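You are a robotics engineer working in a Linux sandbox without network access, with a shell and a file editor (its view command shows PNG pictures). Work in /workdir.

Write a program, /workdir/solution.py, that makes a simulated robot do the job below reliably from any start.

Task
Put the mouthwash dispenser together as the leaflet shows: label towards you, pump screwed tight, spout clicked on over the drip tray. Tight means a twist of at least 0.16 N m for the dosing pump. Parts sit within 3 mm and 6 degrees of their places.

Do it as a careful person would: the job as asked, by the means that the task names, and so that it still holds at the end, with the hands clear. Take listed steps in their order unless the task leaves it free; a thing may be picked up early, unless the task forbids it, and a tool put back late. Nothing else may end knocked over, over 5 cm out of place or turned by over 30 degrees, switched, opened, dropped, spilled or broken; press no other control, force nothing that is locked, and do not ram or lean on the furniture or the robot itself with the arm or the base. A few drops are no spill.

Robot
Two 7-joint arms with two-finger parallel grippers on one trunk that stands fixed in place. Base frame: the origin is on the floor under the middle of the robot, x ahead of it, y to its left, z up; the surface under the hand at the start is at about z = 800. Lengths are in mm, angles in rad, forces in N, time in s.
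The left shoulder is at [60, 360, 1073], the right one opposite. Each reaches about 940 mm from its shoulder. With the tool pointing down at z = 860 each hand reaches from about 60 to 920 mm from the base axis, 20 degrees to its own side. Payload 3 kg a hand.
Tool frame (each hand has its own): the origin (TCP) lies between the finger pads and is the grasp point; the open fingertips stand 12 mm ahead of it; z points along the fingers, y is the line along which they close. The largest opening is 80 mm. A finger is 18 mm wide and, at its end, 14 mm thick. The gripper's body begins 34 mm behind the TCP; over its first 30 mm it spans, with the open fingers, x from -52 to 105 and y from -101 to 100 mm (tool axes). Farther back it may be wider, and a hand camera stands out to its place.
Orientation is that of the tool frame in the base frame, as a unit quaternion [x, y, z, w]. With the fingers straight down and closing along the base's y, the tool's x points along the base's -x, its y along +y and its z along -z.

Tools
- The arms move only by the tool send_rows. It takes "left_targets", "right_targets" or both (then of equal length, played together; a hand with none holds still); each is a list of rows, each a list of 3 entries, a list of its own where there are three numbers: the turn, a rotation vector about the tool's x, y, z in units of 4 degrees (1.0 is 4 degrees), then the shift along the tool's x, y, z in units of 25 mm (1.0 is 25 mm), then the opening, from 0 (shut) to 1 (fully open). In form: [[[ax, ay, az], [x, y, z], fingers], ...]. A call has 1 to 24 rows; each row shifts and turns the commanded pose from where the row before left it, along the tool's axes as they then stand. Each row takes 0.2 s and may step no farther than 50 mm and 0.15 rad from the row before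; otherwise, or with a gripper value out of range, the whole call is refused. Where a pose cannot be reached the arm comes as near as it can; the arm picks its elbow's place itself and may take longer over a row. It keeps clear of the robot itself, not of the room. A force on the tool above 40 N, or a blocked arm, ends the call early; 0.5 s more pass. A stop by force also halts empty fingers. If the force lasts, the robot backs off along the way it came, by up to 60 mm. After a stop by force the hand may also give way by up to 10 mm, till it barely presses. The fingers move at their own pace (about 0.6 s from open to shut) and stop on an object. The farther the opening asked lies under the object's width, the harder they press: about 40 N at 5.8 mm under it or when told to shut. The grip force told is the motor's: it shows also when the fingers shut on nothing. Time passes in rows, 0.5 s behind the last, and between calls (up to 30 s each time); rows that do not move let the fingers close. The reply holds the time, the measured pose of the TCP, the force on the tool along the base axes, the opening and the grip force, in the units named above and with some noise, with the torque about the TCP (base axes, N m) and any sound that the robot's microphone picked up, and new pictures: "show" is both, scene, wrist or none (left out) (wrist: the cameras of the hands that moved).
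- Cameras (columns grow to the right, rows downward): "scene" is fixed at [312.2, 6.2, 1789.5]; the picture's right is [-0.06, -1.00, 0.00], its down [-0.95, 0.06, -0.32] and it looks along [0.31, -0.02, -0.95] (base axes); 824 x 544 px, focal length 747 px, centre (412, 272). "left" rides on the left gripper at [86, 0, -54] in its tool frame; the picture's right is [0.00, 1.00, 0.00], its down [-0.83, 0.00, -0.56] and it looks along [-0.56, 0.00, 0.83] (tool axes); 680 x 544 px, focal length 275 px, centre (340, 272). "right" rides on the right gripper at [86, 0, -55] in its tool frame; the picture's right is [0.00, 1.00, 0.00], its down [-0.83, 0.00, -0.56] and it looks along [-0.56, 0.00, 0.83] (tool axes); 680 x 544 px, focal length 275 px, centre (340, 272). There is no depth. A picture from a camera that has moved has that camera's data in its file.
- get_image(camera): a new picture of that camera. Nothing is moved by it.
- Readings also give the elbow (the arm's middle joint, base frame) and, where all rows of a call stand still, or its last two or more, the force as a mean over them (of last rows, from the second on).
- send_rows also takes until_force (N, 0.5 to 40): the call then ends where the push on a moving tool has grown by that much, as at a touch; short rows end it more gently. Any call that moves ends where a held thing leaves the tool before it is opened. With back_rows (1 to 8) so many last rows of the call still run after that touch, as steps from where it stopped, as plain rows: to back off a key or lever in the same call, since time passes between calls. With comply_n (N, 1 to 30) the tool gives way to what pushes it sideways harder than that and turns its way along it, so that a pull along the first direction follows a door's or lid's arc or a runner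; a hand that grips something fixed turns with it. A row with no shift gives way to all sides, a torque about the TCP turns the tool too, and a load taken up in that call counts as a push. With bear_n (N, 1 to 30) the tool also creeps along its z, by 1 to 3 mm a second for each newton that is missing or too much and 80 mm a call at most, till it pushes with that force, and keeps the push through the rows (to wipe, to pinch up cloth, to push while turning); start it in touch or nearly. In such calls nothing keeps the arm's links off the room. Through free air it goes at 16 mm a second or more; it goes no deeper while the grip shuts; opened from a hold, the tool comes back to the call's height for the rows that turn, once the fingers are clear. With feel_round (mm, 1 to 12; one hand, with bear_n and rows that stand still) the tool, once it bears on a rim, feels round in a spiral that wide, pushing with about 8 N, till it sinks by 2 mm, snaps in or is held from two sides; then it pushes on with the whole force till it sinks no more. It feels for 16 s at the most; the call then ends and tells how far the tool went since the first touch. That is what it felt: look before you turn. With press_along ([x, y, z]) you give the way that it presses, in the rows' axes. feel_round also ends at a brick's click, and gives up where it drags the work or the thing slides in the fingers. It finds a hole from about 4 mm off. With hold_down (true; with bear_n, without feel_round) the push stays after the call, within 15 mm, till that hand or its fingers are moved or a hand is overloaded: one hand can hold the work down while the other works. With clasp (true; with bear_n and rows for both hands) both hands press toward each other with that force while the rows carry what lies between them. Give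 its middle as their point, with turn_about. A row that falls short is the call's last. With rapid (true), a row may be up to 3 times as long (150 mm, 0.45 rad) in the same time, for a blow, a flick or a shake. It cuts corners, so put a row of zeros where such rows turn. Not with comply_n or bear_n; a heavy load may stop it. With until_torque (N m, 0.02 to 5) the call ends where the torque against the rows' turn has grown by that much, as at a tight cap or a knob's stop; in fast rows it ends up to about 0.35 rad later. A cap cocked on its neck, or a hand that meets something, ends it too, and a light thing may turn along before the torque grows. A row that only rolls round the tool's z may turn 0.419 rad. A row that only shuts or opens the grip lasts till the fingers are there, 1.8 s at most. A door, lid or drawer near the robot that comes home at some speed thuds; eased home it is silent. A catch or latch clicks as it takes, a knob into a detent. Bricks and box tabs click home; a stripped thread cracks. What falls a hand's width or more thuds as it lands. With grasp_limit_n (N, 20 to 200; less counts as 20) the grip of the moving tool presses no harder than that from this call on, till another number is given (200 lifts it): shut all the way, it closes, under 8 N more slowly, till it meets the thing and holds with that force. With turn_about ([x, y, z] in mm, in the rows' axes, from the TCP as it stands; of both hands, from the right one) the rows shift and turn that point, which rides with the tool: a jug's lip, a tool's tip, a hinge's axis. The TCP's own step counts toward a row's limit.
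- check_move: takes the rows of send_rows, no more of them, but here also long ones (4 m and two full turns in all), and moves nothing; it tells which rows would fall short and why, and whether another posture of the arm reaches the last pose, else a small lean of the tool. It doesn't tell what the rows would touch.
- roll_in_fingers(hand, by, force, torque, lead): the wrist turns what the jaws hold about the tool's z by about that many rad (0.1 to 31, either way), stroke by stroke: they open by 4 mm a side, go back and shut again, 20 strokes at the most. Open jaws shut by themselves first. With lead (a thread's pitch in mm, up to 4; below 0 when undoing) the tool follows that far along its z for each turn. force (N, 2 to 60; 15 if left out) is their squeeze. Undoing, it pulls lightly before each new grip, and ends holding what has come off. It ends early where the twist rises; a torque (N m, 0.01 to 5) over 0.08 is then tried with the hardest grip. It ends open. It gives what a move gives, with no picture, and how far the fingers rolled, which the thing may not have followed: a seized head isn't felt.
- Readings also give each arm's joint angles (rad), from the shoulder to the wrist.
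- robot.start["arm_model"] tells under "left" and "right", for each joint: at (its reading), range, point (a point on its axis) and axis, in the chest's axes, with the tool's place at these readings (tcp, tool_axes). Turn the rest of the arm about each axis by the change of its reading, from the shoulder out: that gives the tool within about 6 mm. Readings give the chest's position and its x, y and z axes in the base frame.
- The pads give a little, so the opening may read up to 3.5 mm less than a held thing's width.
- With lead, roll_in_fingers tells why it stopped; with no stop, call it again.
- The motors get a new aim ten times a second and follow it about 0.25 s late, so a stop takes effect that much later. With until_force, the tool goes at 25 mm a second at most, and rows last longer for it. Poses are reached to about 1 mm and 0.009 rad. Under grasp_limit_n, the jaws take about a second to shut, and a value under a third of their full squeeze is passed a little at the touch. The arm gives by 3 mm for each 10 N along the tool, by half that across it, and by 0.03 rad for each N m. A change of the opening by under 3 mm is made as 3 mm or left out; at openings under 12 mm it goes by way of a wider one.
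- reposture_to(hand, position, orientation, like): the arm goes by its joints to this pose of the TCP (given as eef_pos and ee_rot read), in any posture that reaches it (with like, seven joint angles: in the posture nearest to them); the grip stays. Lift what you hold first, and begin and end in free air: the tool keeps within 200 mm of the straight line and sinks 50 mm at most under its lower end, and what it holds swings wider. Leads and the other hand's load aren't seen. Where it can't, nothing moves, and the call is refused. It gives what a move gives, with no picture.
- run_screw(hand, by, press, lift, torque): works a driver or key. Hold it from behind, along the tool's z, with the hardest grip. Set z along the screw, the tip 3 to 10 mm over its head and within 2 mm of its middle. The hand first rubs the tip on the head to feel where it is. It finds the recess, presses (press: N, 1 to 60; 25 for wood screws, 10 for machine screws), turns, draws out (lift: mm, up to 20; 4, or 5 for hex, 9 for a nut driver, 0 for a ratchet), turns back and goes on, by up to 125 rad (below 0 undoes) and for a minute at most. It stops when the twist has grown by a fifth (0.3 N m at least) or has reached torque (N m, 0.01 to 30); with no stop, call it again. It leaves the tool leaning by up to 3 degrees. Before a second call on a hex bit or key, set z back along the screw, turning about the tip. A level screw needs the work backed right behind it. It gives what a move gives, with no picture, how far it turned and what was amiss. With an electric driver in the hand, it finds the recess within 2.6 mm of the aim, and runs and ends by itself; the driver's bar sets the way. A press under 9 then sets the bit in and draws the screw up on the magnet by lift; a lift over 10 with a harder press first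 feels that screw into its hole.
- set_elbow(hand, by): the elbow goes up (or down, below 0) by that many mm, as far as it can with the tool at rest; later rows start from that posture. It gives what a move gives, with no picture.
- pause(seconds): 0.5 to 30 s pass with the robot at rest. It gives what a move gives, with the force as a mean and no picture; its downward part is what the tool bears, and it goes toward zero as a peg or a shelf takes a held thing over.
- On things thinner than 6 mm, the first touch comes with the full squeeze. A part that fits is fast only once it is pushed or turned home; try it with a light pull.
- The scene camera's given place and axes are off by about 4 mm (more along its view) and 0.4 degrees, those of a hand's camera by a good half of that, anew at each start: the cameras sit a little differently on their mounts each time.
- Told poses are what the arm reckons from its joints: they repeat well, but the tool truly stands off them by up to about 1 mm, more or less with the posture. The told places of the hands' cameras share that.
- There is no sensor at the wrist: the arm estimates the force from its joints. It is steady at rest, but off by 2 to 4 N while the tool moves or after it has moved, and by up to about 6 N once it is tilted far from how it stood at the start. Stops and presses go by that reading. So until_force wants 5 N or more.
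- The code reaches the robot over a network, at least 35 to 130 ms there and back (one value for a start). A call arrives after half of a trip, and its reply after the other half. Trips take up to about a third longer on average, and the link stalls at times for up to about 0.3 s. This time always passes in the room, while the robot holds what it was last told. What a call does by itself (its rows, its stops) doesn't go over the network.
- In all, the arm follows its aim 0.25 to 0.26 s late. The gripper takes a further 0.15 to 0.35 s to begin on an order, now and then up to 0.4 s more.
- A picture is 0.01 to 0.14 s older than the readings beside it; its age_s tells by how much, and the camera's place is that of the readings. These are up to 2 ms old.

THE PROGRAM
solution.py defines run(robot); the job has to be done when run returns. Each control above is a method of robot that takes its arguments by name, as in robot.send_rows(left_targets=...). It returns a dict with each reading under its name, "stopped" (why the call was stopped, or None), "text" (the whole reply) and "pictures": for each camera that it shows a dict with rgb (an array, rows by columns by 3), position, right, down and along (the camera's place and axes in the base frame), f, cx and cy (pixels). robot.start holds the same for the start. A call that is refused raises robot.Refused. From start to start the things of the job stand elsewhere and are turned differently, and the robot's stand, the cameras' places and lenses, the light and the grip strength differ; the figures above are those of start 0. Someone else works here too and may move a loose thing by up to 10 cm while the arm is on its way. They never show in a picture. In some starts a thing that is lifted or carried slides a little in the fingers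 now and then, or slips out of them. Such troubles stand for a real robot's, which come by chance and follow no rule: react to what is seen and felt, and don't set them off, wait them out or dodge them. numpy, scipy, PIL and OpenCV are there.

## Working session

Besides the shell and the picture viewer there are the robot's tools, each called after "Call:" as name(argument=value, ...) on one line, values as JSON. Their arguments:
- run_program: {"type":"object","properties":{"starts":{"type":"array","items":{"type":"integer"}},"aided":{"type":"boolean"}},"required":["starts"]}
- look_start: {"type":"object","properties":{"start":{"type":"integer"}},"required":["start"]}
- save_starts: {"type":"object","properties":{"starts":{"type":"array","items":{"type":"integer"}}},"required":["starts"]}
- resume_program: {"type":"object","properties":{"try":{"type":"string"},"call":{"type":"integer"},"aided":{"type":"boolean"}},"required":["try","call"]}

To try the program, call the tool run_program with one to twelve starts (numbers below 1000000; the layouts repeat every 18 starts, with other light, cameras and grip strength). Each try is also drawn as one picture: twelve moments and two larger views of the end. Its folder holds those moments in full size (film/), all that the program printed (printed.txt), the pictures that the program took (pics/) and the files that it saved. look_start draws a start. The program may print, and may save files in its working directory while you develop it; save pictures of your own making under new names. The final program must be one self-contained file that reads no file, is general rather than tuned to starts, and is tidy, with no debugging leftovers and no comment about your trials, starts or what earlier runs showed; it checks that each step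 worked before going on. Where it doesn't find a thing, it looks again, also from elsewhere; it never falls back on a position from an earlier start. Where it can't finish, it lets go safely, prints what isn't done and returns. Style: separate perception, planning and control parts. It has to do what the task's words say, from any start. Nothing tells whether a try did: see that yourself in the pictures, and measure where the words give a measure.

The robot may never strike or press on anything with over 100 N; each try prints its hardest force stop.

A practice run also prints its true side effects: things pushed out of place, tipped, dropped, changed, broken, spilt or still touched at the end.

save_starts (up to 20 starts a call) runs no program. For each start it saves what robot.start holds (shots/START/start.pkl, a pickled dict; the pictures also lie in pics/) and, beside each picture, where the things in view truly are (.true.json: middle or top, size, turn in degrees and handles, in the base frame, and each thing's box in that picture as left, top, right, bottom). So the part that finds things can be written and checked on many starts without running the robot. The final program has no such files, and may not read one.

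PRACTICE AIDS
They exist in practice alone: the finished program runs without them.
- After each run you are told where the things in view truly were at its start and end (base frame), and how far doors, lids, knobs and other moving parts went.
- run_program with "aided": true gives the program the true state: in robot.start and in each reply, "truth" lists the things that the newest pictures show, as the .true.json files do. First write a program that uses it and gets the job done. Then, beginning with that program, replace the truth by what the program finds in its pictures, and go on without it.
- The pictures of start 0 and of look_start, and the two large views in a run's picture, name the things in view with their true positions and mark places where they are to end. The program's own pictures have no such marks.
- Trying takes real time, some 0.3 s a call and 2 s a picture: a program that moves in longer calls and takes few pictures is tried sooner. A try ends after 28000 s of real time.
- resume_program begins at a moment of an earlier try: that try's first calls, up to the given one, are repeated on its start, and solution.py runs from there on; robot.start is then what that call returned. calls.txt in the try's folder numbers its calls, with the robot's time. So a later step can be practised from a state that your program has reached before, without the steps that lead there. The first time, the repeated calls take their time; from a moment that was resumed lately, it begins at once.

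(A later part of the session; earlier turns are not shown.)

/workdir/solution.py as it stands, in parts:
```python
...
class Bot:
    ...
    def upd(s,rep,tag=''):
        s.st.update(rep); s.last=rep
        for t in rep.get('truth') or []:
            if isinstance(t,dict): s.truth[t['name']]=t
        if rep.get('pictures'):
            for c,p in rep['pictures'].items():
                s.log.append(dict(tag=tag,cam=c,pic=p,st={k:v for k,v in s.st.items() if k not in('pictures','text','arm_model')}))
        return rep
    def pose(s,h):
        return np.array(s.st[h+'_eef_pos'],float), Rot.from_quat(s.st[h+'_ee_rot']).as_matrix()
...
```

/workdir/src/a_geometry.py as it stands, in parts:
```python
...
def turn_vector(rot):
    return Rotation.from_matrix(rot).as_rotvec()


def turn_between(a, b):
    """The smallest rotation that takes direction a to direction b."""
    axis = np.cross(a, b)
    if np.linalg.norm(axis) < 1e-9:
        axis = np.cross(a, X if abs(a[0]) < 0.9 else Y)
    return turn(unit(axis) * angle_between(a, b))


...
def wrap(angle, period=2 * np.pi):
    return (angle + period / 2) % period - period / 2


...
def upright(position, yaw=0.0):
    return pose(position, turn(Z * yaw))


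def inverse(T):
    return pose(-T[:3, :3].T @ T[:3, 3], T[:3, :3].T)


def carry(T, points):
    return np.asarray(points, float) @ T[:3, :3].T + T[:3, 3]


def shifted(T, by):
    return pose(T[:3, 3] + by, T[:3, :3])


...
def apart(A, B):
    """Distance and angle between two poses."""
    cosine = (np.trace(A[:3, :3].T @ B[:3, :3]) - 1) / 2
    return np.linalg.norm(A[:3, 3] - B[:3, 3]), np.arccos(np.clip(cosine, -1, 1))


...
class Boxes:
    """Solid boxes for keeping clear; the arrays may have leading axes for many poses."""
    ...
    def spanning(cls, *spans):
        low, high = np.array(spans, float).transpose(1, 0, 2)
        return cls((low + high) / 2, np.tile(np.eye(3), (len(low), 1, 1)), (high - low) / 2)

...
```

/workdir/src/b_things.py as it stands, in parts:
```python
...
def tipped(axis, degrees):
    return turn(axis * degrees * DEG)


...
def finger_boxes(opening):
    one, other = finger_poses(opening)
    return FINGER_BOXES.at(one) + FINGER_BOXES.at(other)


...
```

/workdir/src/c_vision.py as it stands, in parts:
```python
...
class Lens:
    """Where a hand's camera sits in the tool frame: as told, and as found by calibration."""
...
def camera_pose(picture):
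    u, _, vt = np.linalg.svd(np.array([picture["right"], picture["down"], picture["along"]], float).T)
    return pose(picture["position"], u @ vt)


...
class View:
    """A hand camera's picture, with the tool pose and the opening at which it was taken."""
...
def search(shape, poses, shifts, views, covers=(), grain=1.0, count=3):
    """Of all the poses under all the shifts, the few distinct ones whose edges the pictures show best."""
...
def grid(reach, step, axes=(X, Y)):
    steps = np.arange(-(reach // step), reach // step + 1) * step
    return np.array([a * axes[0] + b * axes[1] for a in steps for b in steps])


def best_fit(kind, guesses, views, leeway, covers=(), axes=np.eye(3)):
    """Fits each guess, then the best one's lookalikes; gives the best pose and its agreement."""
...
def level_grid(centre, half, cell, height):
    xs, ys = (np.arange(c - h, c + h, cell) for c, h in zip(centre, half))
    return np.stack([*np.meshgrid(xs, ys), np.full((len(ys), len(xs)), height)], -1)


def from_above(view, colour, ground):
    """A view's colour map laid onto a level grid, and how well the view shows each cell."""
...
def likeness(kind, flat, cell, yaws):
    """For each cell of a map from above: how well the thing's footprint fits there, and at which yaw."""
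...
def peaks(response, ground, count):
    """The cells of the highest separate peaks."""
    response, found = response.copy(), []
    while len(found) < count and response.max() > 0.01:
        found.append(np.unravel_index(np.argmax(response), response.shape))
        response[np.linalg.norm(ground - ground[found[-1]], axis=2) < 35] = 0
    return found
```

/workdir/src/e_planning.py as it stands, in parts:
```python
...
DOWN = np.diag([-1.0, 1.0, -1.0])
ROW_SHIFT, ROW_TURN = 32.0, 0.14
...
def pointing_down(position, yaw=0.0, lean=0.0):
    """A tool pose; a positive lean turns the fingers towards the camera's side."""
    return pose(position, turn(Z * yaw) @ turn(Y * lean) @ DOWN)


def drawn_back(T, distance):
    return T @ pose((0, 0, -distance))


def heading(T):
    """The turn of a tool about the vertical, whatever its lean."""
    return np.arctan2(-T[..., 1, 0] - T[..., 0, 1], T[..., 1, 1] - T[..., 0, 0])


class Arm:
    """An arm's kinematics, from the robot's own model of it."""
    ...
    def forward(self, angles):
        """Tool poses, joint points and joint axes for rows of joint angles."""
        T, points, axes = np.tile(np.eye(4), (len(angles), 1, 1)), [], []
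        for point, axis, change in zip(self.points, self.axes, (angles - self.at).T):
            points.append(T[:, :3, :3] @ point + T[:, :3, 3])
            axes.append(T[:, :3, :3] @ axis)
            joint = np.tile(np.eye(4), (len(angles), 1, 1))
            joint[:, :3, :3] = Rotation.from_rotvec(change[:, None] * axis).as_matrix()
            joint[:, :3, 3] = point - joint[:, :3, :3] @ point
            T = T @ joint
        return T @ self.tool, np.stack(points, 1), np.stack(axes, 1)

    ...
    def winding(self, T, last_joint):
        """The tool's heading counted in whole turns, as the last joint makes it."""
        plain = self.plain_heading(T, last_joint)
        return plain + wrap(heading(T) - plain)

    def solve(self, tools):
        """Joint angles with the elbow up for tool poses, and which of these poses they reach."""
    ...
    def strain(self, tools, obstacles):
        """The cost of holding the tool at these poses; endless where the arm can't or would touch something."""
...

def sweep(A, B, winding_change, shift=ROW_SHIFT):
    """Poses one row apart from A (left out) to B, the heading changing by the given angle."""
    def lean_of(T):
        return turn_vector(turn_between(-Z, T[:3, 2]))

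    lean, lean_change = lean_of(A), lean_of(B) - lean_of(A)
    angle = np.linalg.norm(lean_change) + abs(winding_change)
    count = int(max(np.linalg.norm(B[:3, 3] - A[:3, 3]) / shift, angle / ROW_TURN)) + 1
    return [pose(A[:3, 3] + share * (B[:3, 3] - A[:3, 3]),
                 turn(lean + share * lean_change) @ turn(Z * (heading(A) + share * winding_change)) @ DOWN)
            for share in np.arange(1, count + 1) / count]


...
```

```bash
cd /workdir && export OMP_NUM_THREADS=1 && python - <<'E'
p='src/e_planning.py'; s=open(p).read()
a=s.index('def sweep')
s=s[:a]+'''def vantages(arm, eye, target, distance, yaw, lean, boxes, obstacles):
    """Tool poses from which the camera has the target in clear view, the nearest to the yaw and lean first."""
    sight = eye + distance * tipped(Y, -20) @ Z
    changes = np.array(list(itertools.product(range(-180, 180, 15), range(-30, 31, 10)))) * DEG - (0, lean)
    tools = np.array([pointing_down(target, yaw + a, lean + b) @ pose(-sight) for a, b in changes])
    cost = arm.strain(tools, obstacles) + np.sum((changes / (20 * DEG, 15 * DEG)) ** 2, 1)
    cost[boxes.at(tools).gap(obstacles) < 20] = np.inf
    return [(cost[k], tools[k]) for k in np.argsort(cost)[:6] if np.isfinite(cost[k])]


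def sweep(A, B, heading_change=None, shift=ROW_SHIFT):
    """Poses one row apart from A (left out) to B; the heading changes the short way unless told otherwise."""
    def lean_of(T):
        return turn_vector(turn_between(-Z, T[:3, 2]))

    if heading_change is None:
        heading_change = wrap(heading(B) - heading(A))
    lean, lean_change = lean_of(A), lean_of(B) - lean_of(A)
    angle = np.hypot(np.linalg.norm(lean_change), heading_change) * 1.2
    count = int(max(np.linalg.norm(B[:3, 3] - A[:3, 3]) / shift, angle / ROW_TURN)) + 1
    shares = np.arange(1, count + 1)[:, None] / count
    poses = np.tile(np.eye(4), (count, 1, 1))
    poses[:, :3, 3] = A[:3, 3] + shares * (B[:3, 3] - A[:3, 3])
    poses[:, :3, :3] = (Rotation.from_rotvec(lean + shares * lean_change)
                        * Rotation.from_rotvec(Z * (heading(A) + shares * heading_change))).as_matrix() @ DOWN
    return poses


def routes(arm, start, last_joint, goal, boxes, obstacles):
    """Clear ways to a tool pose, the best first; each is a list of legs, (pose to go to, change of heading)."""
    change = arm.winding(goal, arm.solve(goal[None])[0][0, 6]) - arm.winding(start, last_joint)
    ways = []
    for leave, arrive in itertools.product((0, 70), repeat=2):
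        a, b = drawn_back(start, leave), drawn_back(goal, arrive)
        ways.append([a, a, b, b, goal])
        for rise, near, far in itertools.product((0, 25, 50, 90, 140), (0, 90), (0, 90)):
            top = max(a[2, 3], b[2, 3]) + rise
            ways.append([a, shifted(a, (-near, 0, top - a[2, 3])), shifted(b, (-far, 0, top - b[2, 3])), b, goal])
    lengths = [sum(apart(a, b)[0] for a, b in zip([start, *way], way)) for way in ways]
    end_gaps = boxes.at(np.array([start, goal])).gap(obstacles)
    found = []
    for k in np.argsort(lengths):
        if len(found) >= 3 and lengths[k] > min(cost for cost, _ in found):
            break
        steps = [(a, b, angle) for a, b, angle in zip([start, *ways[k]], ways[k], (0, 0, change, 0, 0))
                 if apart(a, b)[0] > 0.01 or angle]
        poses = np.concatenate([start[None], *(sweep(*step, shift=8) for step in steps)])
        gaps = boxes.at(poses).gap(obstacles)
        from_ends = np.linalg.norm(poses[:, None, :3, 3] - (start[:3, 3], goal[:3, 3]), axis=2)
        needed = np.minimum(4, (end_gaps - 1.5 + 0.04 * from_ends).min(1))
        wanted = np.minimum(20, (end_gaps + 0.5 * from_ends).min(1))
        if (gaps >= needed).all() and np.isfinite(arm.strain(poses[from_ends.min(1) > 20][::4], obstacles)).all():
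            shortfall = np.maximum(wanted - gaps, 0)
            found.append((lengths[k] + 20 * shortfall.max() + shortfall.sum(), [step[1:] for step in steps]))
    return [legs for _, legs in sorted(found, key=lambda item: item[0])]
'''
open(p,'w').write(s)
E
cat > src/f_control.py <<'E'


# ======================================================================================
# Control: one hand's moves, grip and looks
# ======================================================================================

TURN_UNIT, SHIFT_UNIT, MOST_ROWS = 4 * DEG, 25.0, 24
TOUCH = 6.0               # N


class Setback(Exception):
    """A step didn't work out. The scene is looked at again and the step is planned anew."""


class Hand:
    def __init__(self, robot, name):
        self.robot, self.name, self.reply = robot, name, robot.start
        self.arm = Arm(name, robot.start)
        self.lens = Lens(inverse(self.tool) @ camera_pose(robot.start["pictures"][name]))
        self.opening = FULL_OPENING

    def reading(self, what):
        return np.array(self.reply[f"{self.name}_{what}"], float)

    @property
    def tool(self):
        return pose(self.reading("eef_pos"), Rotation.from_quat(self.reading("ee_rot")).as_matrix())

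    @property
    def width(self):
        return float(self.reading("gripper_width"))

    @property
    def boxes(self):
        return HAND_BOXES + finger_boxes(self.width)

    def rows(self, poses):
        steps = [inverse(A) @ B for A, B in zip([self.tool, *poses], poses)]
        return [[(turn_vector(step[:3, :3]) / TURN_UNIT).tolist(), (step[:3, 3] / SHIFT_UNIT).tolist(),
                 self.opening / FULL_OPENING] for step in steps]

    def send(self, poses, **options):
        """Plays one row for each pose; tells why the hand was stopped, or None."""
        rows = self.rows(poses)
        for first in range(0, len(rows), MOST_ROWS):
            self.reply = self.robot.send_rows(**{f"{self.name}_targets": rows[first:first + MOST_ROWS]}, **options)
            if self.reply["stopped"]:
                break
        return self.reply["stopped"]

    def reaches(self, poses):
        """Whether the robot says that the hand can follow these poses."""
        sample = [poses[k] for k in np.unique(np.linspace(0, len(poses) - 1, MOST_ROWS).round().astype(int))]
        return "fall short" not in self.robot.check_move(**{f"{self.name}_targets": self.rows(sample)})["text"]

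    def path(self, legs, shift=ROW_SHIFT):
        """The poses of a route's rows, with a halt at the end of each leg."""
        poses = [self.tool]
        for goal, heading_change in legs:
            poses += [*sweep(poses[-1], goal, heading_change, shift), goal]
        return poses[1:]

    def follow(self, poses):
        stopped = self.send(poses)
        if stopped:
            raise Setback(f"the {self.name} hand was stopped: {stopped}")
        distance, angle = apart(self.tool, poses[-1])
        if distance > 5 or angle > 3 * DEG:
            raise Setback(f"the {self.name} hand fell short by {distance:.0f} mm")

    def move(self, goal, shift=12.0):
        self.follow(self.path([(goal, None)], shift))

    def settle(self, goal):
        """Makes up for what a move has left of the way."""
        for _ in range(3):
            distance, angle = apart(self.tool, goal)
            if distance < 0.25 and angle < 0.3 * DEG:
                break
            self.move(goal)

    def feel(self, goal, shift=4.0, force=TOUCH):
        """Moves slowly towards the goal; tells whether it touched something."""
        return bool(self.send(self.path([(goal, None)], shift), until_force=force))

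    def jaws(self, opening):
        self.opening = float(np.clip(opening, 0, FULL_OPENING))
        self.send([self.tool])

    def view(self):
        return View(self.reply["pictures"][self.name], self.reading("eef_pos"), self.width, self.lens)

    def look(self):
        self.send([self.tool], show="wrist")
        return self.view()
E
cat > dev/e11.py <<'E'
import pickle,time
def run(robot):
    hands=[Hand(robot,n) for n in ('left','right')]
    log=[]
    def rec(h,tag):
        log.append(dict(tag=tag,hand=h.name,pic=h.reply['pictures'][h.name],tcp=h.reading('eef_pos'),width=h.width,told=h.lens.told,truth=h.reply.get('truth')))
    for h in hands: rec(h,'start')
    views=[h.view() for h in hands]
    ground = level_grid((700, 0), (450, 650), 5.0, 809)
    flats, seen = np.array([from_above(view, BOARD.colour, ground) for view in views]).transpose(1, 0, 2, 3)
    mosaic = (np.sum(flats * seen, 0) + 0.02) / (np.sum(seen, 0) + 0.04)
    response, yaws = likeness(BOARD, mosaic, 5.0, np.arange(-60, 61, 4) * DEG)
    guesses = []
    for cell in peaks(response, ground, 2):
        poses = [upright((*ground[cell][:2], 800), yaws[cell] + a * DEG) for a in range(-4, 5)]
        guesses += search(BOARD.shape, poses, grid(25, 5), views, grain=3, count=1)
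    B,sc=best_fit(BOARD, guesses, views, (10, 10, 3, 0.003, 0.003, 0.05))
    obs=(SURROUNDINGS+BOARD.boxes+Boxes.spanning(((-180,-340,0),(150,340,130)))).at(B)
    def travel(h,goal):
        t=time.process_time()
        rs=routes(h.arm,h.tool,h.reading('joint angles')[6],goal,h.boxes,obs)
        print('routes',len(rs),'%.2f s'%(time.process_time()-t))
        for legs in rs[:3]:
            p=h.path(legs)
            if h.reaches(p):
                h.follow(p); print(h.name,len(legs),np.round(h.tool[:3,3]),np.round(apart(h.tool,goal),3),h.reading('joint angles'),np.round(h.arm.solve(goal[None])[0][0],2)); return True
            print('refused')
        return False
    travel(hands[1],hands[1].arm.home)
    for h in hands:
        s=h.arm.side
        for target,dist,yaw,lean in (((0,170),270,0,10),((0,110),270,80,20),((-40,20),230,-20,-25),((0,150),260,-85,0)):
            for c,T in vantages(h.arm,h.lens.mount[:3,3],carry(B,(target[0],s*target[1],20)),dist,s*yaw*DEG,lean*DEG,h.boxes,obs):
                if travel(h,T):
                    print('cost %.1f'%c); h.look(); rec(h,'survey'); break
        travel(h,h.arm.home)
    print(h.reply['clock'])
    pickle.dump(log,open('log.pkl','wb'))
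E
cat src/*.py dev/e11.py > solution.py; python -c "import solution"
```

```text
(no output)
```

Call:
run_program(starts=[16,12], aided=true)

```text
start 16: the program ran to its end; ended at 44 s after 30 calls; force stops 0; side effects: none; picture: runs/014_start16/film.png
truly, at the start (base frame, mm): drip tray middle [700.0, 170.0, 820.0], turned -93.0 degrees; drip grate middle [749.0, -248.0, 826.0], turned 50.0 degrees; square mouthwash bottle middle [789.0, 110.0, 865.0], turned 83.0 degrees; dosing pump middle [670.0, -315.0, 817.0], turned 7.0 degrees; pump spout middle [807.0, -372.0, 818.0], turned -44.0 degrees; mug middle [850.0, 420.0, 847.0], turned 0.0 degrees; dispenser stand middle [750.0, -110.0, 830.0], turned -90.0 degrees; glass cleaner spray trigger middle [1013.0, 365.0, 1025.0], turned to -0.0 degrees (shut 0.0, open 20.0); grey work board middle [790.0, -110.0, 857.0], turned -90.0 degrees; measuring jug middle [1020.0, 220.0, 872.0], turned 140.0 degrees; bathroom cleaner spray trigger middle [973.0, 485.0, 1025.0], turned to -0.0 degrees (shut 0.0, open 20.0)
truly, at the end (base frame, mm): drip tray middle [700.0, 170.0, 820.0], turned -93.0 degrees; drip grate middle [749.0, -248.0, 826.0], turned 50.0 degrees; square mouthwash bottle middle [789.0, 110.0, 865.0], turned 83.0 degrees; dosing pump middle [670.0, -315.0, 817.0], turned 7.0 degrees; pump spout middle [807.0, -372.0, 818.0], turned -44.0 degrees
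truly, parts that move: glass cleaner spray trigger turns from 0 (shut) to 20 (open) degrees: -0 at the start, -0 to -0 on the way, -0 at the end; bathroom cleaner spray trigger turns from 0 (shut) to 20 (open) degrees: -0 at the start, -0 to -0 on the way, -0 at the end
routes 3 0.04 s
right 1 [ 390. -396. 1100.] [0.578 0.003] [ 0.037 -0.717 -0.127  2.646 -0.087  1.211 -0.555] [-0.11 -0.71  0.    2.65  0.    1.21 -0.63]
routes 3 0.04 s
left 1 [ 749.   60. 1016.] [0.622 0.007] [ 0.361  0.606  0.086  1.382 -0.143  1.002  0.49 ] [ 0.42  0.6  -0.    1.39 -0.09  0.99  0.47]
cost 1.8
routes 3 0.04 s
left 1 [805.  94. 996.] [0.667 0.009] [0.175 0.913 0.101 0.93  0.463 1.295 1.511] [0.23 0.92 0.   0.91 0.54 1.32 1.48]
cost 0.9
routes 3 0.04 s
left 1 [704. -73. 975.] [0.454 0.005] [ 0.52   0.648  0.103  1.489 -0.236  0.679  0.405] [ 0.6   0.64 -0.    1.49 -0.14  0.67  0.35]
cost 0.1
routes 3 0.04 s
left 1 [ 788.   75. 1007.] [0.865 0.005] [ 0.106  0.85   0.403  1.031 -0.152  1.227 -1.075] [ 0.34  0.81  0.    1.04  0.17  1.22 -1.2 ]
cost 0.4
routes 3 0.05 s
left 1 [ 390.  396. 1099.] [1.003 0.006] [-0.314 -0.728  0.176  2.649  0.131  1.213 -0.754] [-0.11 -0.71 -0.    2.65  0.    1.21 -0.63]
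routes 3 0.04 s
right 1 [ 781. -281. 1019.] [0.67  0.006] [ 0.126  0.613 -0.023  1.319  0.012  1.211  0.11 ] [ 0.11  0.61 -0.    1.32  0.    1.21  0.11]
cost 0.4
routes 3 0.03 s
right 1 [ 800. -280. 1010.] [0.773 0.006] [ 0.093  0.745 -0.106  1.131  0.424  1.353  1.293] [0.02 0.74 0.   1.15 0.36 1.33 1.32]
cost 0.0
routes 3 0.04 s
right 1 [ 703. -147.  974.] [0.858 0.008] [ 0.248  0.354  0.073  1.974 -0.024  0.459 -0.014] [ 0.32  0.35  0.    1.97  0.02  0.47 -0.05]
cost 0.1
routes 3 0.04 s
right 1 [ 789. -265. 1009.] [0.632 0.004] [-0.019  0.67   0.213  1.262 -0.134  1.225 -1.29 ] [ 0.13  0.66 -0.    1.27  0.    1.22 -1.35]
cost 0.0
routes 3 0.04 s
right 1 [ 390. -396. 1101.] [0.785 0.005] [-0.195 -0.716  0.075  2.646  0.051  1.21  -0.681] [-0.11 -0.71  0.    2.65  0.    1.21 -0.63]
43.7

start 12: the program ran to its end; ended at 41 s after 30 calls; force stops 0; side effects: none; picture: runs/014_start12/film.png
truly, at the start (base frame, mm): drip tray middle [670.0, 53.0, 820.0], turned -71.0 degrees; drip grate middle [683.0, -408.0, 818.0], turned -79.0 degrees; square mouthwash bottle middle [673.0, -44.0, 865.0], turned 10.0 degrees; dosing pump middle [513.0, -315.0, 824.0], turned 75.0 degrees; pump spout middle [572.0, 101.0, 818.0], turned -166.0 degrees; measuring jug middle [820.0, 220.0, 872.0], turned 140.0 degrees; mug middle [650.0, 420.0, 847.0], turned 0.0 degrees; glass cleaner spray middle [850.0, 365.0, 935.0], turned 0.0 degrees; dispenser stand middle [550.0, -110.0, 830.0], turned -90.0 degrees; dispenser leaflet middle [833.0, -110.0, 933.0], turned -90.0 degrees; grey work board middle [590.0, -110.0, 857.0], turned -90.0 degrees; bathroom cleaner spray middle [810.0, 485.0, 935.0], turned 0.0 degrees
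truly, at the end (base frame, mm): drip tray middle [670.0, 53.0, 820.0], turned -71.0 degrees; drip grate middle [683.0, -408.0, 818.0], turned -79.0 degrees; square mouthwash bottle middle [673.0, -44.0, 865.0], turned 10.0 degrees; dosing pump middle [513.0, -315.0, 824.0], turned 75.0 degrees; pump spout middle [572.0, 101.0, 818.0], turned -166.0 degrees; mug middle [650.0, 420.0, 847.0], turned 0.0 degrees; cleaning check card middle [580.0, -590.0, 800.0], turned -88.0 degrees; sponge middle [620.0, 620.0, 816.0]; dispenser stand middle [550.0, -110.0, 830.0], turned -90.0 degrees
truly, parts that move: bathroom cleaner spray trigger turns from 0 (shut) to 20 (open) degrees: -0 at the start, -0 to -0 on the way, -0 at the end
routes 3 0.04 s
right 1 [ 390. -396. 1100.] [0.467 0.003] [ 0.084 -0.724 -0.168  2.646 -0.115  1.215 -0.527] [-0.11 -0.71  0.    2.65 -0.    1.21 -0.63]
routes 3 0.04 s
left 1 [ 616.   60. 1017.] [0.372 0.004] [0.37  0.393 0.12  1.649 0.037 1.257 0.466] [0.47 0.39 0.   1.65 0.08 1.26 0.44]
cost 0.0
routes 3 0.02 s
left 1 [ 600.   60. 1008.] [0.624 0.007] [0.403 0.232 0.031 1.965 0.428 0.897 1.574] [0.43 0.23 0.   1.96 0.44 0.9  1.56]
cost 0.0
routes 3 0.04 s
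left 1 [502. -72. 974.] [0.537 0.009] [ 0.634  0.216  0.15   2.154 -0.379  0.489  0.733] [ 0.78  0.21 -0.    2.16 -0.32  0.47  0.7 ]
cost 0.1
routes 3 0.04 s
left 1 [ 589.   45. 1009.] [0.468 0.008] [ 0.281  0.267  0.276  1.895 -0.084  0.984 -0.892] [ 0.54  0.26  0.    1.89  0.    0.99 -0.95]
cost 0.0
routes 3 0.05 s
left 1 [ 389.  395. 1102.] [2.126 0.005] [-0.073 -0.717 -0.026  2.644 -0.023  1.213 -0.606] [-0.11 -0.71  0.    2.65 -0.    1.21 -0.63]
routes 3 0.04 s
right 1 [ 618. -278. 1014.] [1.352 0.004] [ 0.154  0.199 -0.016  1.929  0.026  1.189  0.126] [0.14 0.2  0.   1.93 0.03 1.19 0.13]
cost 0.0
routes 3 0.03 s
right 1 [ 600. -282. 1008.] [0.64  0.009] [ 0.134  0.098 -0.089  2.121  0.422  1.019  1.204] [0.05 0.09 0.   2.13 0.41 1.01 1.21]
cost 0.0
routes 3 0.04 s
right 1 [ 504. -144.  973.] [1.25  0.008] [ 0.298 -0.119  0.155  2.62  -0.084  0.29   0.18 ] [ 0.45 -0.12  0.    2.62 -0.11  0.3   0.2 ]
cost 0.1
routes 3 0.04 s
right 1 [ 588. -262. 1008.] [0.72  0.005] [ 0.25   0.04  -0.068  2.189  0.012  0.913 -1.311] [ 0.18  0.04 -0.    2.19 -0.    0.91 -1.3 ]
cost 0.0
routes 3 0.05 s
right 1 [ 390. -396. 1100.] [0.544 0.005] [ 0.017 -0.716 -0.108  2.642 -0.08   1.213 -0.56 ] [-0.11 -0.71  0.    2.65 -0.    1.21 -0.63]
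41.3
```

```bash
cd /workdir && sed -i "/print('routes'/d; s/h.follow(p); print(h.name.*return True/h.follow(p); return True/; s/print('cost %.1f'%c); //" dev/e11.py && cat src/*.py dev/e11.py > solution.py; python -c "import solution"
```

```text
(no output)
```

Call:
run_program(starts=[36,37,38,39,40,41,42,43], aided=true)

```text
start 36: the program ran to its end; ended at 46 s after 30 calls; force stops 0; side effects: none; picture: runs/015_start36/film.png
truly, at the start (base frame, mm): drip tray middle [736.0, 72.0, 820.0], turned 88.0 degrees; drip grate middle [592.0, -91.0, 825.0], turned 58.0 degrees; square mouthwash bottle middle [633.0, 174.0, 865.0], turned -119.0 degrees; dosing pump middle [752.0, -249.0, 819.0], turned -96.0 degrees; pump spout middle [726.0, 211.0, 818.0], turned 50.0 degrees; dispenser stand middle [600.0, 40.0, 830.0], turned -90.0 degrees; grey work board middle [640.0, 40.0, 857.0], turned -90.0 degrees; glass cleaner spray trigger middle [863.0, 515.0, 1025.0], turned to -0.0 degrees (shut 0.0, open 20.0); measuring jug middle [870.0, 370.0, 872.0], turned 140.0 degrees; mug middle [700.0, 570.0, 847.0], turned 0.0 degrees; dispenser leaflet middle [883.0, 40.0, 933.0], turned -90.0 degrees; bathroom cleaner spray trigger middle [823.0, 635.0, 1025.0], turned to -0.0 degrees (shut 0.0, open 20.0); glass cleaner spray middle [900.0, 515.0, 935.0], turned 0.0 degrees; cleaning check card middle [630.0, -440.0, 800.0], turned -88.0 degrees; check stamp middle [800.0, -360.0, 834.0], turned -90.0 degrees
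truly, at the end (base frame, mm): drip tray middle [736.0, 72.0, 820.0], turned 88.0 degrees; drip grate middle [592.0, -91.0, 825.0], turned 58.0 degrees; square mouthwash bottle middle [633.0, 174.0, 865.0], turned -119.0 degrees; dosing pump middle [752.0, -249.0, 819.0], turned -96.0 degrees; pump spout middle [726.0, 211.0, 818.0], turned 50.0 degrees; cleaning check card middle [630.0, -440.0, 800.0], turned -88.0 degrees; mug middle [700.0, 570.0, 847.0], turned 0.0 degrees
truly, parts that move: glass cleaner spray trigger turns from 0 (shut) to 20 (open) degrees: -0 at the start, -0 to -0 on the way, -0 at the end; bathroom cleaner spray trigger turns from 0 (shut) to 20 (open) degrees: -0 at the start, -0 to -0 on the way, -0 at the end
45.6

start 37: the program ran to its end; ended at 42 s after 30 calls; force stops 0; side effects: none; picture: runs/015_start37/film.png
truly, at the start (base frame, mm): drip tray middle [667.0, 124.0, 820.0], turned -80.0 degrees; drip grate middle [740.0, -255.0, 820.0], turned 80.0 degrees; square mouthwash bottle middle [557.0, 12.0, 865.0], turned 168.0 degrees; dosing pump middle [523.0, -307.0, 817.0], turned -110.0 degrees; pump spout middle [710.0, -44.0, 818.0], turned -157.0 degrees; dispenser stand middle [600.0, -110.0, 830.0], turned -90.0 degrees; measuring jug middle [870.0, 220.0, 872.0], turned 140.0 degrees; grey work board middle [640.0, -110.0, 857.0], turned -90.0 degrees; mug middle [700.0, 420.0, 847.0], turned 0.0 degrees; dispenser leaflet middle [883.0, -110.0, 933.0], turned -90.0 degrees; glass cleaner spray middle [900.0, 365.0, 935.0], turned 0.0 degrees; bathroom cleaner spray trigger middle [823.0, 485.0, 1025.0], turned to -0.0 degrees (shut 0.0, open 20.0)
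truly, at the end (base frame, mm): drip tray middle [667.0, 124.0, 820.0], turned -80.0 degrees; drip grate middle [740.0, -255.0, 820.0], turned 80.0 degrees; square mouthwash bottle middle [557.0, 12.0, 865.0], turned 168.0 degrees; dosing pump middle [523.0, -307.0, 817.0], turned -110.0 degrees; pump spout middle [710.0, -44.0, 818.0], turned -157.0 degrees; mug middle [700.0, 420.0, 847.0], turned 0.0 degrees; cleaning check card middle [630.0, -590.0, 800.0], turned -88.0 degrees; bathroom cleaner spray trigger middle [823.0, 485.0, 1025.0], turned to -0.0 degrees (shut 0.0, open 20.0)
truly, parts that move: bathroom cleaner spray trigger turns from 0 (shut) to 20 (open) degrees: -0 at the start, -0 to -0 on the way, -0 at the end
41.7

start 38: the program ran to its end; ended at 44 s after 30 calls; force stops 0; side effects: none; picture: runs/015_start38/film.png
truly, at the start (base frame, mm): drip tray middle [779.0, 208.0, 820.0], turned -75.0 degrees; drip grate middle [755.0, 112.0, 820.0], turned 91.0 degrees; square mouthwash bottle middle [744.0, -152.0, 865.0], turned -91.0 degrees; dosing pump middle [787.0, -268.0, 822.0], turned -22.0 degrees; pump spout middle [841.0, -236.0, 818.0], turned -90.0 degrees; cleaning check card middle [730.0, -490.0, 800.0], turned -88.0 degrees; dispenser stand middle [700.0, -10.0, 830.0], turned -90.0 degrees; check stamp middle [900.0, -410.0, 834.0], turned -90.0 degrees; mug middle [800.0, 520.0, 847.0], turned 0.0 degrees; grey work board middle [740.0, -10.0, 857.0], turned -90.0 degrees; glass cleaner spray trigger middle [963.0, 465.0, 1025.0], turned to -0.0 degrees (shut 0.0, open 20.0); measuring jug middle [970.0, 320.0, 872.0], turned 140.0 degrees
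truly, at the end (base frame, mm): drip tray middle [779.0, 208.0, 820.0], turned -75.0 degrees; drip grate middle [755.0, 112.0, 820.0], turned 91.0 degrees; square mouthwash bottle middle [744.0, -152.0, 865.0], turned -91.0 degrees; dosing pump middle [787.0, -268.0, 822.0], turned -22.0 degrees; pump spout middle [841.0, -236.0, 818.0], turned -90.0 degrees
truly, parts that move: glass cleaner spray trigger turns from 0 (shut) to 20 (open) degrees: -0 at the start, -0 to -0 on the way, -0 at the end
44.0

start 39: the program ran to its end; ended at 49 s after 30 calls; force stops 0; side effects: none; picture: runs/015_start39/film.png
truly, at the start (base frame, mm): drip tray middle [594.0, 336.0, 818.0], turned -140.0 degrees; drip grate middle [618.0, 137.0, 820.0], turned 178.0 degrees; square mouthwash bottle middle [795.0, 184.0, 865.0], turned 49.0 degrees; dosing pump middle [620.0, -6.0, 822.0], turned -96.0 degrees; pump spout middle [797.0, 311.0, 818.0], turned 41.0 degrees; dispenser stand middle [700.0, 90.0, 830.0], turned -90.0 degrees; grey work board middle [740.0, 90.0, 857.0], turned -90.0 degrees; check stamp middle [900.0, -310.0, 834.0], turned -90.0 degrees; cleaning check card middle [730.0, -390.0, 800.0], turned -88.0 degrees
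truly, at the end (base frame, mm): drip tray middle [594.0, 336.0, 818.0], turned -140.0 degrees; drip grate middle [618.0, 137.0, 820.0], turned 178.0 degrees; square mouthwash bottle middle [795.0, 184.0, 865.0], turned 49.0 degrees; dosing pump middle [620.0, -6.0, 822.0], turned -96.0 degrees; pump spout middle [797.0, 311.0, 818.0], turned 41.0 degrees
truly, parts that move: glass cleaner spray trigger turns from 0 (shut) to 20 (open) degrees: -0 at the start, -0 to -0 on the way, -0 at the end
48.5

start 40: the program ran to its end; ended at 46 s after 30 calls; force stops 0; side effects: none; picture: runs/015_start40/film.png
truly, at the start (base frame, mm): drip tray middle [693.0, 236.0, 819.0], turned 146.0 degrees; drip grate middle [673.0, -267.0, 825.0], turned 27.0 degrees; square mouthwash bottle middle [783.0, 47.0, 865.0], turned -95.0 degrees; dosing pump middle [620.0, -176.0, 822.0], turned -97.0 degrees; pump spout middle [666.0, 92.0, 818.0], turned 173.0 degrees; mug middle [800.0, 470.0, 847.0], turned 0.0 degrees; dispenser stand middle [700.0, -60.0, 830.0], turned -90.0 degrees; cleaning check card middle [730.0, -540.0, 800.0], turned -88.0 degrees; grey work board middle [740.0, -60.0, 857.0], turned -90.0 degrees
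truly, at the end (base frame, mm): drip tray middle [693.0, 236.0, 819.0], turned 146.0 degrees; drip grate middle [673.0, -267.0, 825.0], turned 27.0 degrees; square mouthwash bottle middle [783.0, 47.0, 865.0], turned -95.0 degrees; dosing pump middle [620.0, -176.0, 822.0], turned -97.0 degrees; pump spout middle [666.0, 92.0, 818.0], turned 173.0 degrees
45.8

start 41: the program ran to its end; ended at 44 s after 30 calls; force stops 0; side effects: none; picture: runs/015_start41/film.png
truly, at the start (base frame, mm): drip tray middle [571.0, 136.0, 820.0], turned 108.0 degrees; drip grate middle [681.0, 79.0, 820.0], turned 65.0 degrees; square mouthwash bottle middle [739.0, 165.0, 865.0], turned 75.0 degrees; dosing pump middle [671.0, -174.0, 822.0], turned 177.0 degrees; pump spout middle [561.0, -151.0, 812.0], turned -60.0 degrees; dispenser stand middle [650.0, -60.0, 830.0], turned -90.0 degrees; grey work board middle [690.0, -60.0, 857.0], turned -90.0 degrees; cleaning check card middle [680.0, -540.0, 800.0], turned -88.0 degrees; check stamp middle [850.0, -460.0, 834.0], turned -90.0 degrees; mug middle [750.0, 470.0, 847.0], turned 0.0 degrees; new toilet roll middle [960.0, -370.0, 857.0], turned 0.0 degrees; dispenser leaflet middle [933.0, -60.0, 933.0], turned -90.0 degrees
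truly, at the end (base frame, mm): drip tray middle [571.0, 136.0, 820.0], turned 108.0 degrees; drip grate middle [681.0, 79.0, 820.0], turned 65.0 degrees; square mouthwash bottle middle [739.0, 165.0, 865.0], turned 75.0 degrees; dosing pump middle [671.0, -174.0, 822.0], turned 177.0 degrees; pump spout middle [561.0, -151.0, 812.0], turned -60.0 degrees; mug middle [750.0, 470.0, 847.0], turned 0.0 degrees; cleaning check card middle [680.0, -540.0, 800.0], turned -88.0 degrees
44.2

start 42: the program ran to its end; ended at 40 s after 30 calls; force stops 0; side effects: none; picture: runs/015_start42/film.png
truly, at the start (base frame, mm): drip tray middle [451.0, -46.0, 819.0], turned -91.0 degrees; drip grate middle [690.0, -206.0, 820.0], turned 77.0 degrees; square mouthwash bottle middle [658.0, 37.0, 865.0], turned -32.0 degrees; dosing pump middle [565.0, -316.0, 822.0], turned 174.0 degrees; pump spout middle [681.0, -306.0, 818.0], turned 127.0 degrees; glass cleaner spray trigger middle [813.0, 415.0, 1025.0], turned to -0.0 degrees (shut 0.0, open 20.0); measuring jug middle [820.0, 270.0, 872.0], turned 140.0 degrees; dispenser leaflet middle [833.0, -60.0, 933.0], turned -90.0 degrees; glass cleaner spray middle [850.0, 415.0, 935.0], turned 0.0 degrees; dispenser stand middle [550.0, -60.0, 830.0], turned -90.0 degrees; cleaning check card middle [580.0, -540.0, 800.0], turned -88.0 degrees; grey work board middle [590.0, -60.0, 857.0], turned -90.0 degrees; mug middle [650.0, 470.0, 847.0], turned 0.0 degrees; check stamp middle [750.0, -460.0, 834.0], turned -90.0 degrees; bathroom cleaner spray middle [810.0, 535.0, 935.0], turned 0.0 degrees
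truly, at the end (base frame, mm): drip tray middle [451.0, -46.0, 819.0], turned -91.0 degrees; drip grate middle [690.0, -206.0, 820.0], turned 77.0 degrees; square mouthwash bottle middle [658.0, 37.0, 865.0], turned -32.0 degrees; dosing pump middle [565.0, -316.0, 822.0], turned 174.0 degrees; pump spout middle [681.0, -306.0, 818.0], turned 127.0 degrees; mug middle [650.0, 470.0, 847.0], turned 0.0 degrees; cleaning check card middle [580.0, -540.0, 800.0], turned -88.0 degrees; glass cleaner spray trigger middle [813.0, 415.0, 1025.0], turned to -0.0 degrees (shut 0.0, open 20.0)
truly, parts that move: glass cleaner spray trigger turns from 0 (shut) to 20 (open) degrees: -0 at the start, -0 to -0 on the way, -0 at the end; bathroom cleaner spray trigger turns from 0 (shut) to 20 (open) degrees: -0 at the start, -0 to -0 on the way, -0 at the end
40.5

start 43: the program ran to its end; ended at 44 s after 30 calls; force stops 0; side effects: none; picture: runs/015_start43/film.png
truly, at the start (base frame, mm): drip tray middle [636.0, 155.0, 820.0], turned -176.0 degrees; drip grate middle [629.0, -224.0, 826.0], turned 69.0 degrees; square mouthwash bottle middle [841.0, 21.0, 865.0], turned 11.0 degrees; dosing pump middle [742.0, -269.0, 822.0], turned 93.0 degrees; pump spout middle [664.0, -314.0, 818.0], turned -168.0 degrees; dispenser stand middle [700.0, -60.0, 830.0], turned -90.0 degrees; cleaning check card middle [730.0, -540.0, 800.0], turned -88.0 degrees; grey work board middle [740.0, -60.0, 857.0], turned -90.0 degrees
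truly, at the end (base frame, mm): drip tray middle [636.0, 155.0, 820.0], turned -176.0 degrees; drip grate middle [629.0, -224.0, 826.0], turned 69.0 degrees; square mouthwash bottle middle [841.0, 21.0, 865.0], turned 11.0 degrees; dosing pump middle [742.0, -269.0, 822.0], turned 93.0 degrees; pump spout middle [664.0, -314.0, 818.0], turned -168.0 degrees
truly, parts that move: glass cleaner spray trigger turns from 0 (shut) to 20 (open) degrees: -0 at the start, -0 to -0 on the way, -0 at the end
44.5
```

Call:
run_program(starts=[44,45,46,47,49,50,51,53], aided=true)

```text
start 44: the program ran to its end; ended at 45 s after 30 calls; force stops 0; side effects: none; picture: runs/016_start44/film.png
truly, at the start (base frame, mm): drip tray middle [647.0, 129.0, 820.0], turned -122.0 degrees; drip grate middle [698.0, -142.0, 825.0], turned 15.0 degrees; square mouthwash bottle middle [752.0, 120.0, 865.0], turned -72.0 degrees; dosing pump middle [623.0, -148.0, 822.0], turned 74.0 degrees; pump spout middle [829.0, 96.0, 818.0], turned 81.0 degrees; dispenser stand middle [700.0, -10.0, 830.0], turned -90.0 degrees; grey work board middle [740.0, -10.0, 857.0], turned -90.0 degrees; mug middle [800.0, 520.0, 847.0], turned 0.0 degrees; measuring jug middle [970.0, 320.0, 872.0], turned 140.0 degrees
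truly, at the end (base frame, mm): drip tray middle [647.0, 129.0, 820.0], turned -122.0 degrees; drip grate middle [698.0, -142.0, 825.0], turned 15.0 degrees; square mouthwash bottle middle [752.0, 120.0, 865.0], turned -72.0 degrees; dosing pump middle [623.0, -148.0, 822.0], turned 74.0 degrees; pump spout middle [829.0, 96.0, 818.0], turned 81.0 degrees
44.9

start 45: the program ran to its end; ended at 46 s after 30 calls; force stops 0; side effects: none; picture: runs/016_start45/film.png
truly, at the start (base frame, mm): drip tray middle [551.0, 195.0, 819.0], turned -16.0 degrees; drip grate middle [636.0, -97.0, 825.0], turned 94.0 degrees; square mouthwash bottle middle [771.0, 81.0, 865.0], turned 3.0 degrees; dosing pump middle [688.0, -208.0, 822.0], turned -21.0 degrees; pump spout middle [701.0, 209.0, 818.0], turned -150.0 degrees; mug middle [750.0, 570.0, 847.0], turned 0.0 degrees; glass cleaner spray trigger middle [913.0, 515.0, 1025.0], turned to -0.0 degrees (shut 0.0, open 20.0); dispenser stand middle [650.0, 40.0, 830.0], turned -90.0 degrees; measuring jug middle [920.0, 370.0, 872.0], turned 140.0 degrees; cleaning check card middle [680.0, -440.0, 800.0], turned -88.0 degrees; grey work board middle [690.0, 40.0, 857.0], turned -90.0 degrees; bathroom cleaner spray trigger middle [873.0, 635.0, 1025.0], turned to -0.0 degrees (shut 0.0, open 20.0); glass cleaner spray middle [950.0, 515.0, 935.0], turned 0.0 degrees; check stamp middle [850.0, -360.0, 834.0], turned -90.0 degrees
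truly, at the end (base frame, mm): drip tray middle [551.0, 195.0, 819.0], turned -16.0 degrees; drip grate middle [636.0, -97.0, 825.0], turned 94.0 degrees; square mouthwash bottle middle [771.0, 81.0, 865.0], turned 3.0 degrees; dosing pump middle [688.0, -208.0, 822.0], turned -21.0 degrees; pump spout middle [701.0, 209.0, 818.0], turned -150.0 degrees; cleaning check card middle [680.0, -440.0, 800.0], turned -88.0 degrees
truly, parts that move: glass cleaner spray trigger turns from 0 (shut) to 20 (open) degrees: -0 at the start, -0 to -0 on the way, -0 at the end; bathroom cleaner spray trigger turns from 0 (shut) to 20 (open) degrees: -0 at the start, -0 to -0 on the way, -0 at the end
45.7

start 46: the program ran to its end; ended at 49 s after 30 calls; force stops 0; side effects: none; picture: runs/016_start46/film.png
truly, at the start (base frame, mm): drip tray middle [797.0, 264.0, 820.0], turned 107.0 degrees; drip grate middle [599.0, 87.0, 819.0], turned 65.0 degrees; square mouthwash bottle middle [829.0, 163.0, 865.0], turned 125.0 degrees; dosing pump middle [680.0, -167.0, 826.0], turned 85.0 degrees; pump spout middle [772.0, -38.0, 818.0], turned 179.0 degrees; cleaning check card middle [730.0, -390.0, 800.0], turned -88.0 degrees; dispenser stand middle [700.0, 90.0, 830.0], turned -90.0 degrees; check stamp middle [900.0, -310.0, 834.0], turned -90.0 degrees; grey work board middle [740.0, 90.0, 857.0], turned -90.0 degrees
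truly, at the end (base frame, mm): drip tray middle [797.0, 264.0, 820.0], turned 107.0 degrees; drip grate middle [599.0, 87.0, 819.0], turned 65.0 degrees; square mouthwash bottle middle [829.0, 163.0, 865.0], turned 125.0 degrees; dosing pump middle [680.0, -167.0, 826.0], turned 85.0 degrees; pump spout middle [772.0, -38.0, 818.0], turned 179.0 degrees
truly, parts that move: glass cleaner spray trigger turns from 0 (shut) to 20 (open) degrees: -0 at the start, -0 to -0 on the way, -0 at the end
48.5

start 47: the program ran to its end; ended at 44 s after 30 calls; force stops 0; side effects: none; picture: runs/016_start47/film.png
truly, at the start (base frame, mm): drip tray middle [580.0, 185.0, 819.0], turned 131.0 degrees; drip grate middle [779.0, -14.0, 820.0], turned 99.0 degrees; square mouthwash bottle middle [632.0, 17.0, 865.0], turned -151.0 degrees; dosing pump middle [801.0, -89.0, 826.0], turned -137.0 degrees; pump spout middle [675.0, -280.0, 818.0], turned 124.0 degrees; mug middle [750.0, 420.0, 847.0], turned 0.0 degrees; glass cleaner spray trigger middle [913.0, 365.0, 1025.0], turned to -0.0 degrees (shut 0.0, open 20.0); dispenser stand middle [650.0, -110.0, 830.0], turned -90.0 degrees; cleaning check card middle [680.0, -590.0, 800.0], turned -88.0 degrees; grey work board middle [690.0, -110.0, 857.0], turned -90.0 degrees; check stamp middle [850.0, -510.0, 834.0], turned -90.0 degrees; measuring jug middle [920.0, 220.0, 872.0], turned 140.0 degrees
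truly, at the end (base frame, mm): drip tray middle [580.0, 185.0, 819.0], turned 131.0 degrees; drip grate middle [779.0, -14.0, 820.0], turned 99.0 degrees; square mouthwash bottle middle [632.0, 17.0, 865.0], turned -151.0 degrees; dosing pump middle [801.0, -89.0, 826.0], turned -137.0 degrees; pump spout middle [675.0, -280.0, 818.0], turned 124.0 degrees; mug middle [750.0, 420.0, 847.0], turned 0.0 degrees
truly, parts that move: glass cleaner spray trigger turns from 0 (shut) to 20 (open) degrees: -0 at the start, -0 to -0 on the way, -0 at the end
43.7

start 49: the program ran to its end; ended at 43 s after 30 calls; force stops 0; side effects: none; picture: runs/016_start49/film.png
truly, at the start (base frame, mm): drip tray middle [551.0, 187.0, 819.0], turned -146.0 degrees; drip grate middle [641.0, -65.0, 820.0], turned -173.0 degrees; square mouthwash bottle middle [644.0, 115.0, 865.0], turned -119.0 degrees; dosing pump middle [454.0, -122.0, 819.0], turned 138.0 degrees; pump spout middle [694.0, -261.0, 818.0], turned -80.0 degrees; dispenser stand middle [550.0, -110.0, 830.0], turned -90.0 degrees; grey work board middle [590.0, -110.0, 857.0], turned -90.0 degrees; glass cleaner spray trigger middle [813.0, 365.0, 1025.0], turned to -0.0 degrees (shut 0.0, open 20.0); mug middle [650.0, 420.0, 847.0], turned 0.0 degrees; bathroom cleaner spray trigger middle [773.0, 485.0, 1025.0], turned to -0.0 degrees (shut 0.0, open 20.0); dispenser leaflet middle [833.0, -110.0, 933.0], turned -90.0 degrees; measuring jug middle [820.0, 220.0, 872.0], turned 140.0 degrees; check stamp middle [750.0, -510.0, 834.0], turned -90.0 degrees; cleaning check card middle [580.0, -590.0, 800.0], turned -88.0 degrees; new toilet roll middle [860.0, -420.0, 857.0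], turned 0.0 degrees
truly, at the end (base frame, mm): drip tray middle [551.0, 187.0, 819.0], turned -146.0 degrees; drip grate middle [641.0, -65.0, 820.0], turned -173.0 degrees; square mouthwash bottle middle [644.0, 115.0, 865.0], turned -119.0 degrees; dosing pump middle [454.0, -122.0, 819.0], turned 138.0 degrees; pump spout middle [694.0, -261.0, 818.0], turned -80.0 degrees; mug middle [650.0, 420.0, 847.0], turned 0.0 degrees; cleaning check card middle [580.0, -590.0, 800.0], turned -88.0 degrees; sponge middle [620.0, 620.0, 816.0]; dispenser stand middle [550.0, -110.0, 830.0], turned -90.0 degrees
truly, parts that move: glass cleaner spray trigger turns from 0 (shut) to 20 (open) degrees: -0 at the start, -0 to -0 on the way, -0 at the end; bathroom cleaner spray trigger turns from 0 (shut) to 20 (open) degrees: -0 at the start, -0 to -0 on the way, -0 at the end
43.2

start 50: the program ran to its end; ended at 46 s after 30 calls; force stops 0; side effects: none; picture: runs/016_start50/film.png
truly, at the start (base frame, mm): drip tray middle [761.0, 176.0, 820.0], turned -123.0 degrees; drip grate middle [793.0, 16.0, 820.0], turned 175.0 degrees; square mouthwash bottle middle [662.0, 260.0, 865.0], turned 59.0 degrees; dosing pump middle [803.0, -306.0, 819.0], turned -136.0 degrees; pump spout middle [806.0, -57.0, 818.0], turned 14.0 degrees; dispenser stand middle [700.0, -10.0, 830.0], turned -90.0 degrees; grey work board middle [740.0, -10.0, 857.0], turned -90.0 degrees
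truly, at the end (base frame, mm): drip tray middle [761.0, 176.0, 820.0], turned -123.0 degrees; drip grate middle [793.0, 16.0, 820.0], turned 175.0 degrees; square mouthwash bottle middle [662.0, 260.0, 865.0], turned 59.0 degrees; dosing pump middle [803.0, -306.0, 819.0], turned -136.0 degrees; pump spout middle [806.0, -57.0, 818.0], turned 14.0 degrees
truly, parts that move: glass cleaner spray trigger turns from 0 (shut) to 20 (open) degrees: -0 at the start, -0 to -0 on the way, -0 at the end
46.3

start 51: the program ran to its end; ended at 44 s after 30 calls; force stops 0; side effects: none; picture: runs/016_start51/film.png
truly, at the start (base frame, mm): drip tray middle [782.0, 114.0, 820.0], turned 73.0 degrees; drip grate middle [578.0, -134.0, 820.0], turned -86.0 degrees; square mouthwash bottle middle [779.0, 4.0, 865.0], turned 128.0 degrees; dosing pump middle [810.0, -324.0, 813.0], turned -68.0 degrees; pump spout middle [677.0, -257.0, 818.0], turned -104.0 degrees; cleaning check card middle [680.0, -490.0, 800.0], turned -88.0 degrees; dispenser stand middle [650.0, -10.0, 830.0], turned -90.0 degrees; grey work board middle [690.0, -10.0, 857.0], turned -90.0 degrees; check stamp middle [850.0, -410.0, 834.0], turned -90.0 degrees; measuring jug middle [920.0, 320.0, 872.0], turned 140.0 degrees
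truly, at the end (base frame, mm): drip tray middle [782.0, 114.0, 820.0], turned 73.0 degrees; drip grate middle [578.0, -134.0, 820.0], turned -86.0 degrees; square mouthwash bottle middle [779.0, 4.0, 865.0], turned 128.0 degrees; dosing pump middle [810.0, -324.0, 813.0], turned -68.0 degrees; pump spout middle [677.0, -257.0, 818.0], turned -104.0 degrees; cleaning check card middle [680.0, -490.0, 800.0], turned -88.0 degrees
truly, parts that move: bathroom cleaner spray trigger turns from 0 (shut) to 20 (open) degrees: -0 at the start, -0 to -0 on the way, -0 at the end
43.8

start 53: the program ran to its end; ended at 46 s after 30 calls; force stops 0; side effects: none; picture: runs/016_start53/film.png
truly, at the start (base frame, mm): drip tray middle [545.0, 142.0, 818.0], turned -33.0 degrees; drip grate middle [557.0, -35.0, 820.0], turned -104.0 degrees; square mouthwash bottle middle [673.0, 319.0, 865.0], turned 18.0 degrees; dosing pump middle [740.0, 198.0, 822.0], turned 156.0 degrees; pump spout middle [793.0, 6.0, 818.0], turned -105.0 degrees; dispenser stand middle [650.0, 90.0, 830.0], turned -90.0 degrees; grey work board middle [690.0, 90.0, 857.0], turned -90.0 degrees; cleaning check card middle [680.0, -390.0, 800.0], turned -88.0 degrees; check stamp middle [850.0, -310.0, 834.0], turned -90.0 degrees; mug middle [750.0, 620.0, 847.0], turned 0.0 degrees; glass cleaner spray trigger middle [913.0, 565.0, 1025.0], turned to -0.0 degrees (shut 0.0, open 20.0)
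truly, at the end (base frame, mm): drip tray middle [545.0, 142.0, 818.0], turned -33.0 degrees; drip grate middle [557.0, -35.0, 820.0], turned -104.0 degrees; square mouthwash bottle middle [673.0, 319.0, 865.0], turned 18.0 degrees; dosing pump middle [740.0, 198.0, 822.0], turned 156.0 degrees; pump spout middle [793.0, 6.0, 818.0], turned -105.0 degrees; cleaning check card middle [680.0, -390.0, 800.0], turned -88.0 degrees
truly, parts that move: glass cleaner spray trigger turns from 0 (shut) to 20 (open) degrees: -0 at the start, -0 to -0 on the way, -0 at the end
45.8
```

```bash
cd /workdir; ls runs
```

```text
002_start2
003_start5
005_start5
006_start5
007_start5
008_start5
009_start5
010_start5
011_start5
012_start5
013_start5
014_start12
014_start16
015_start36
015_start37
015_start38
015_start39
015_start40
015_start41
015_start42
015_start43
016_start44
016_start45
016_start46
016_start47
016_start49
016_start50
016_start51
016_start53
```

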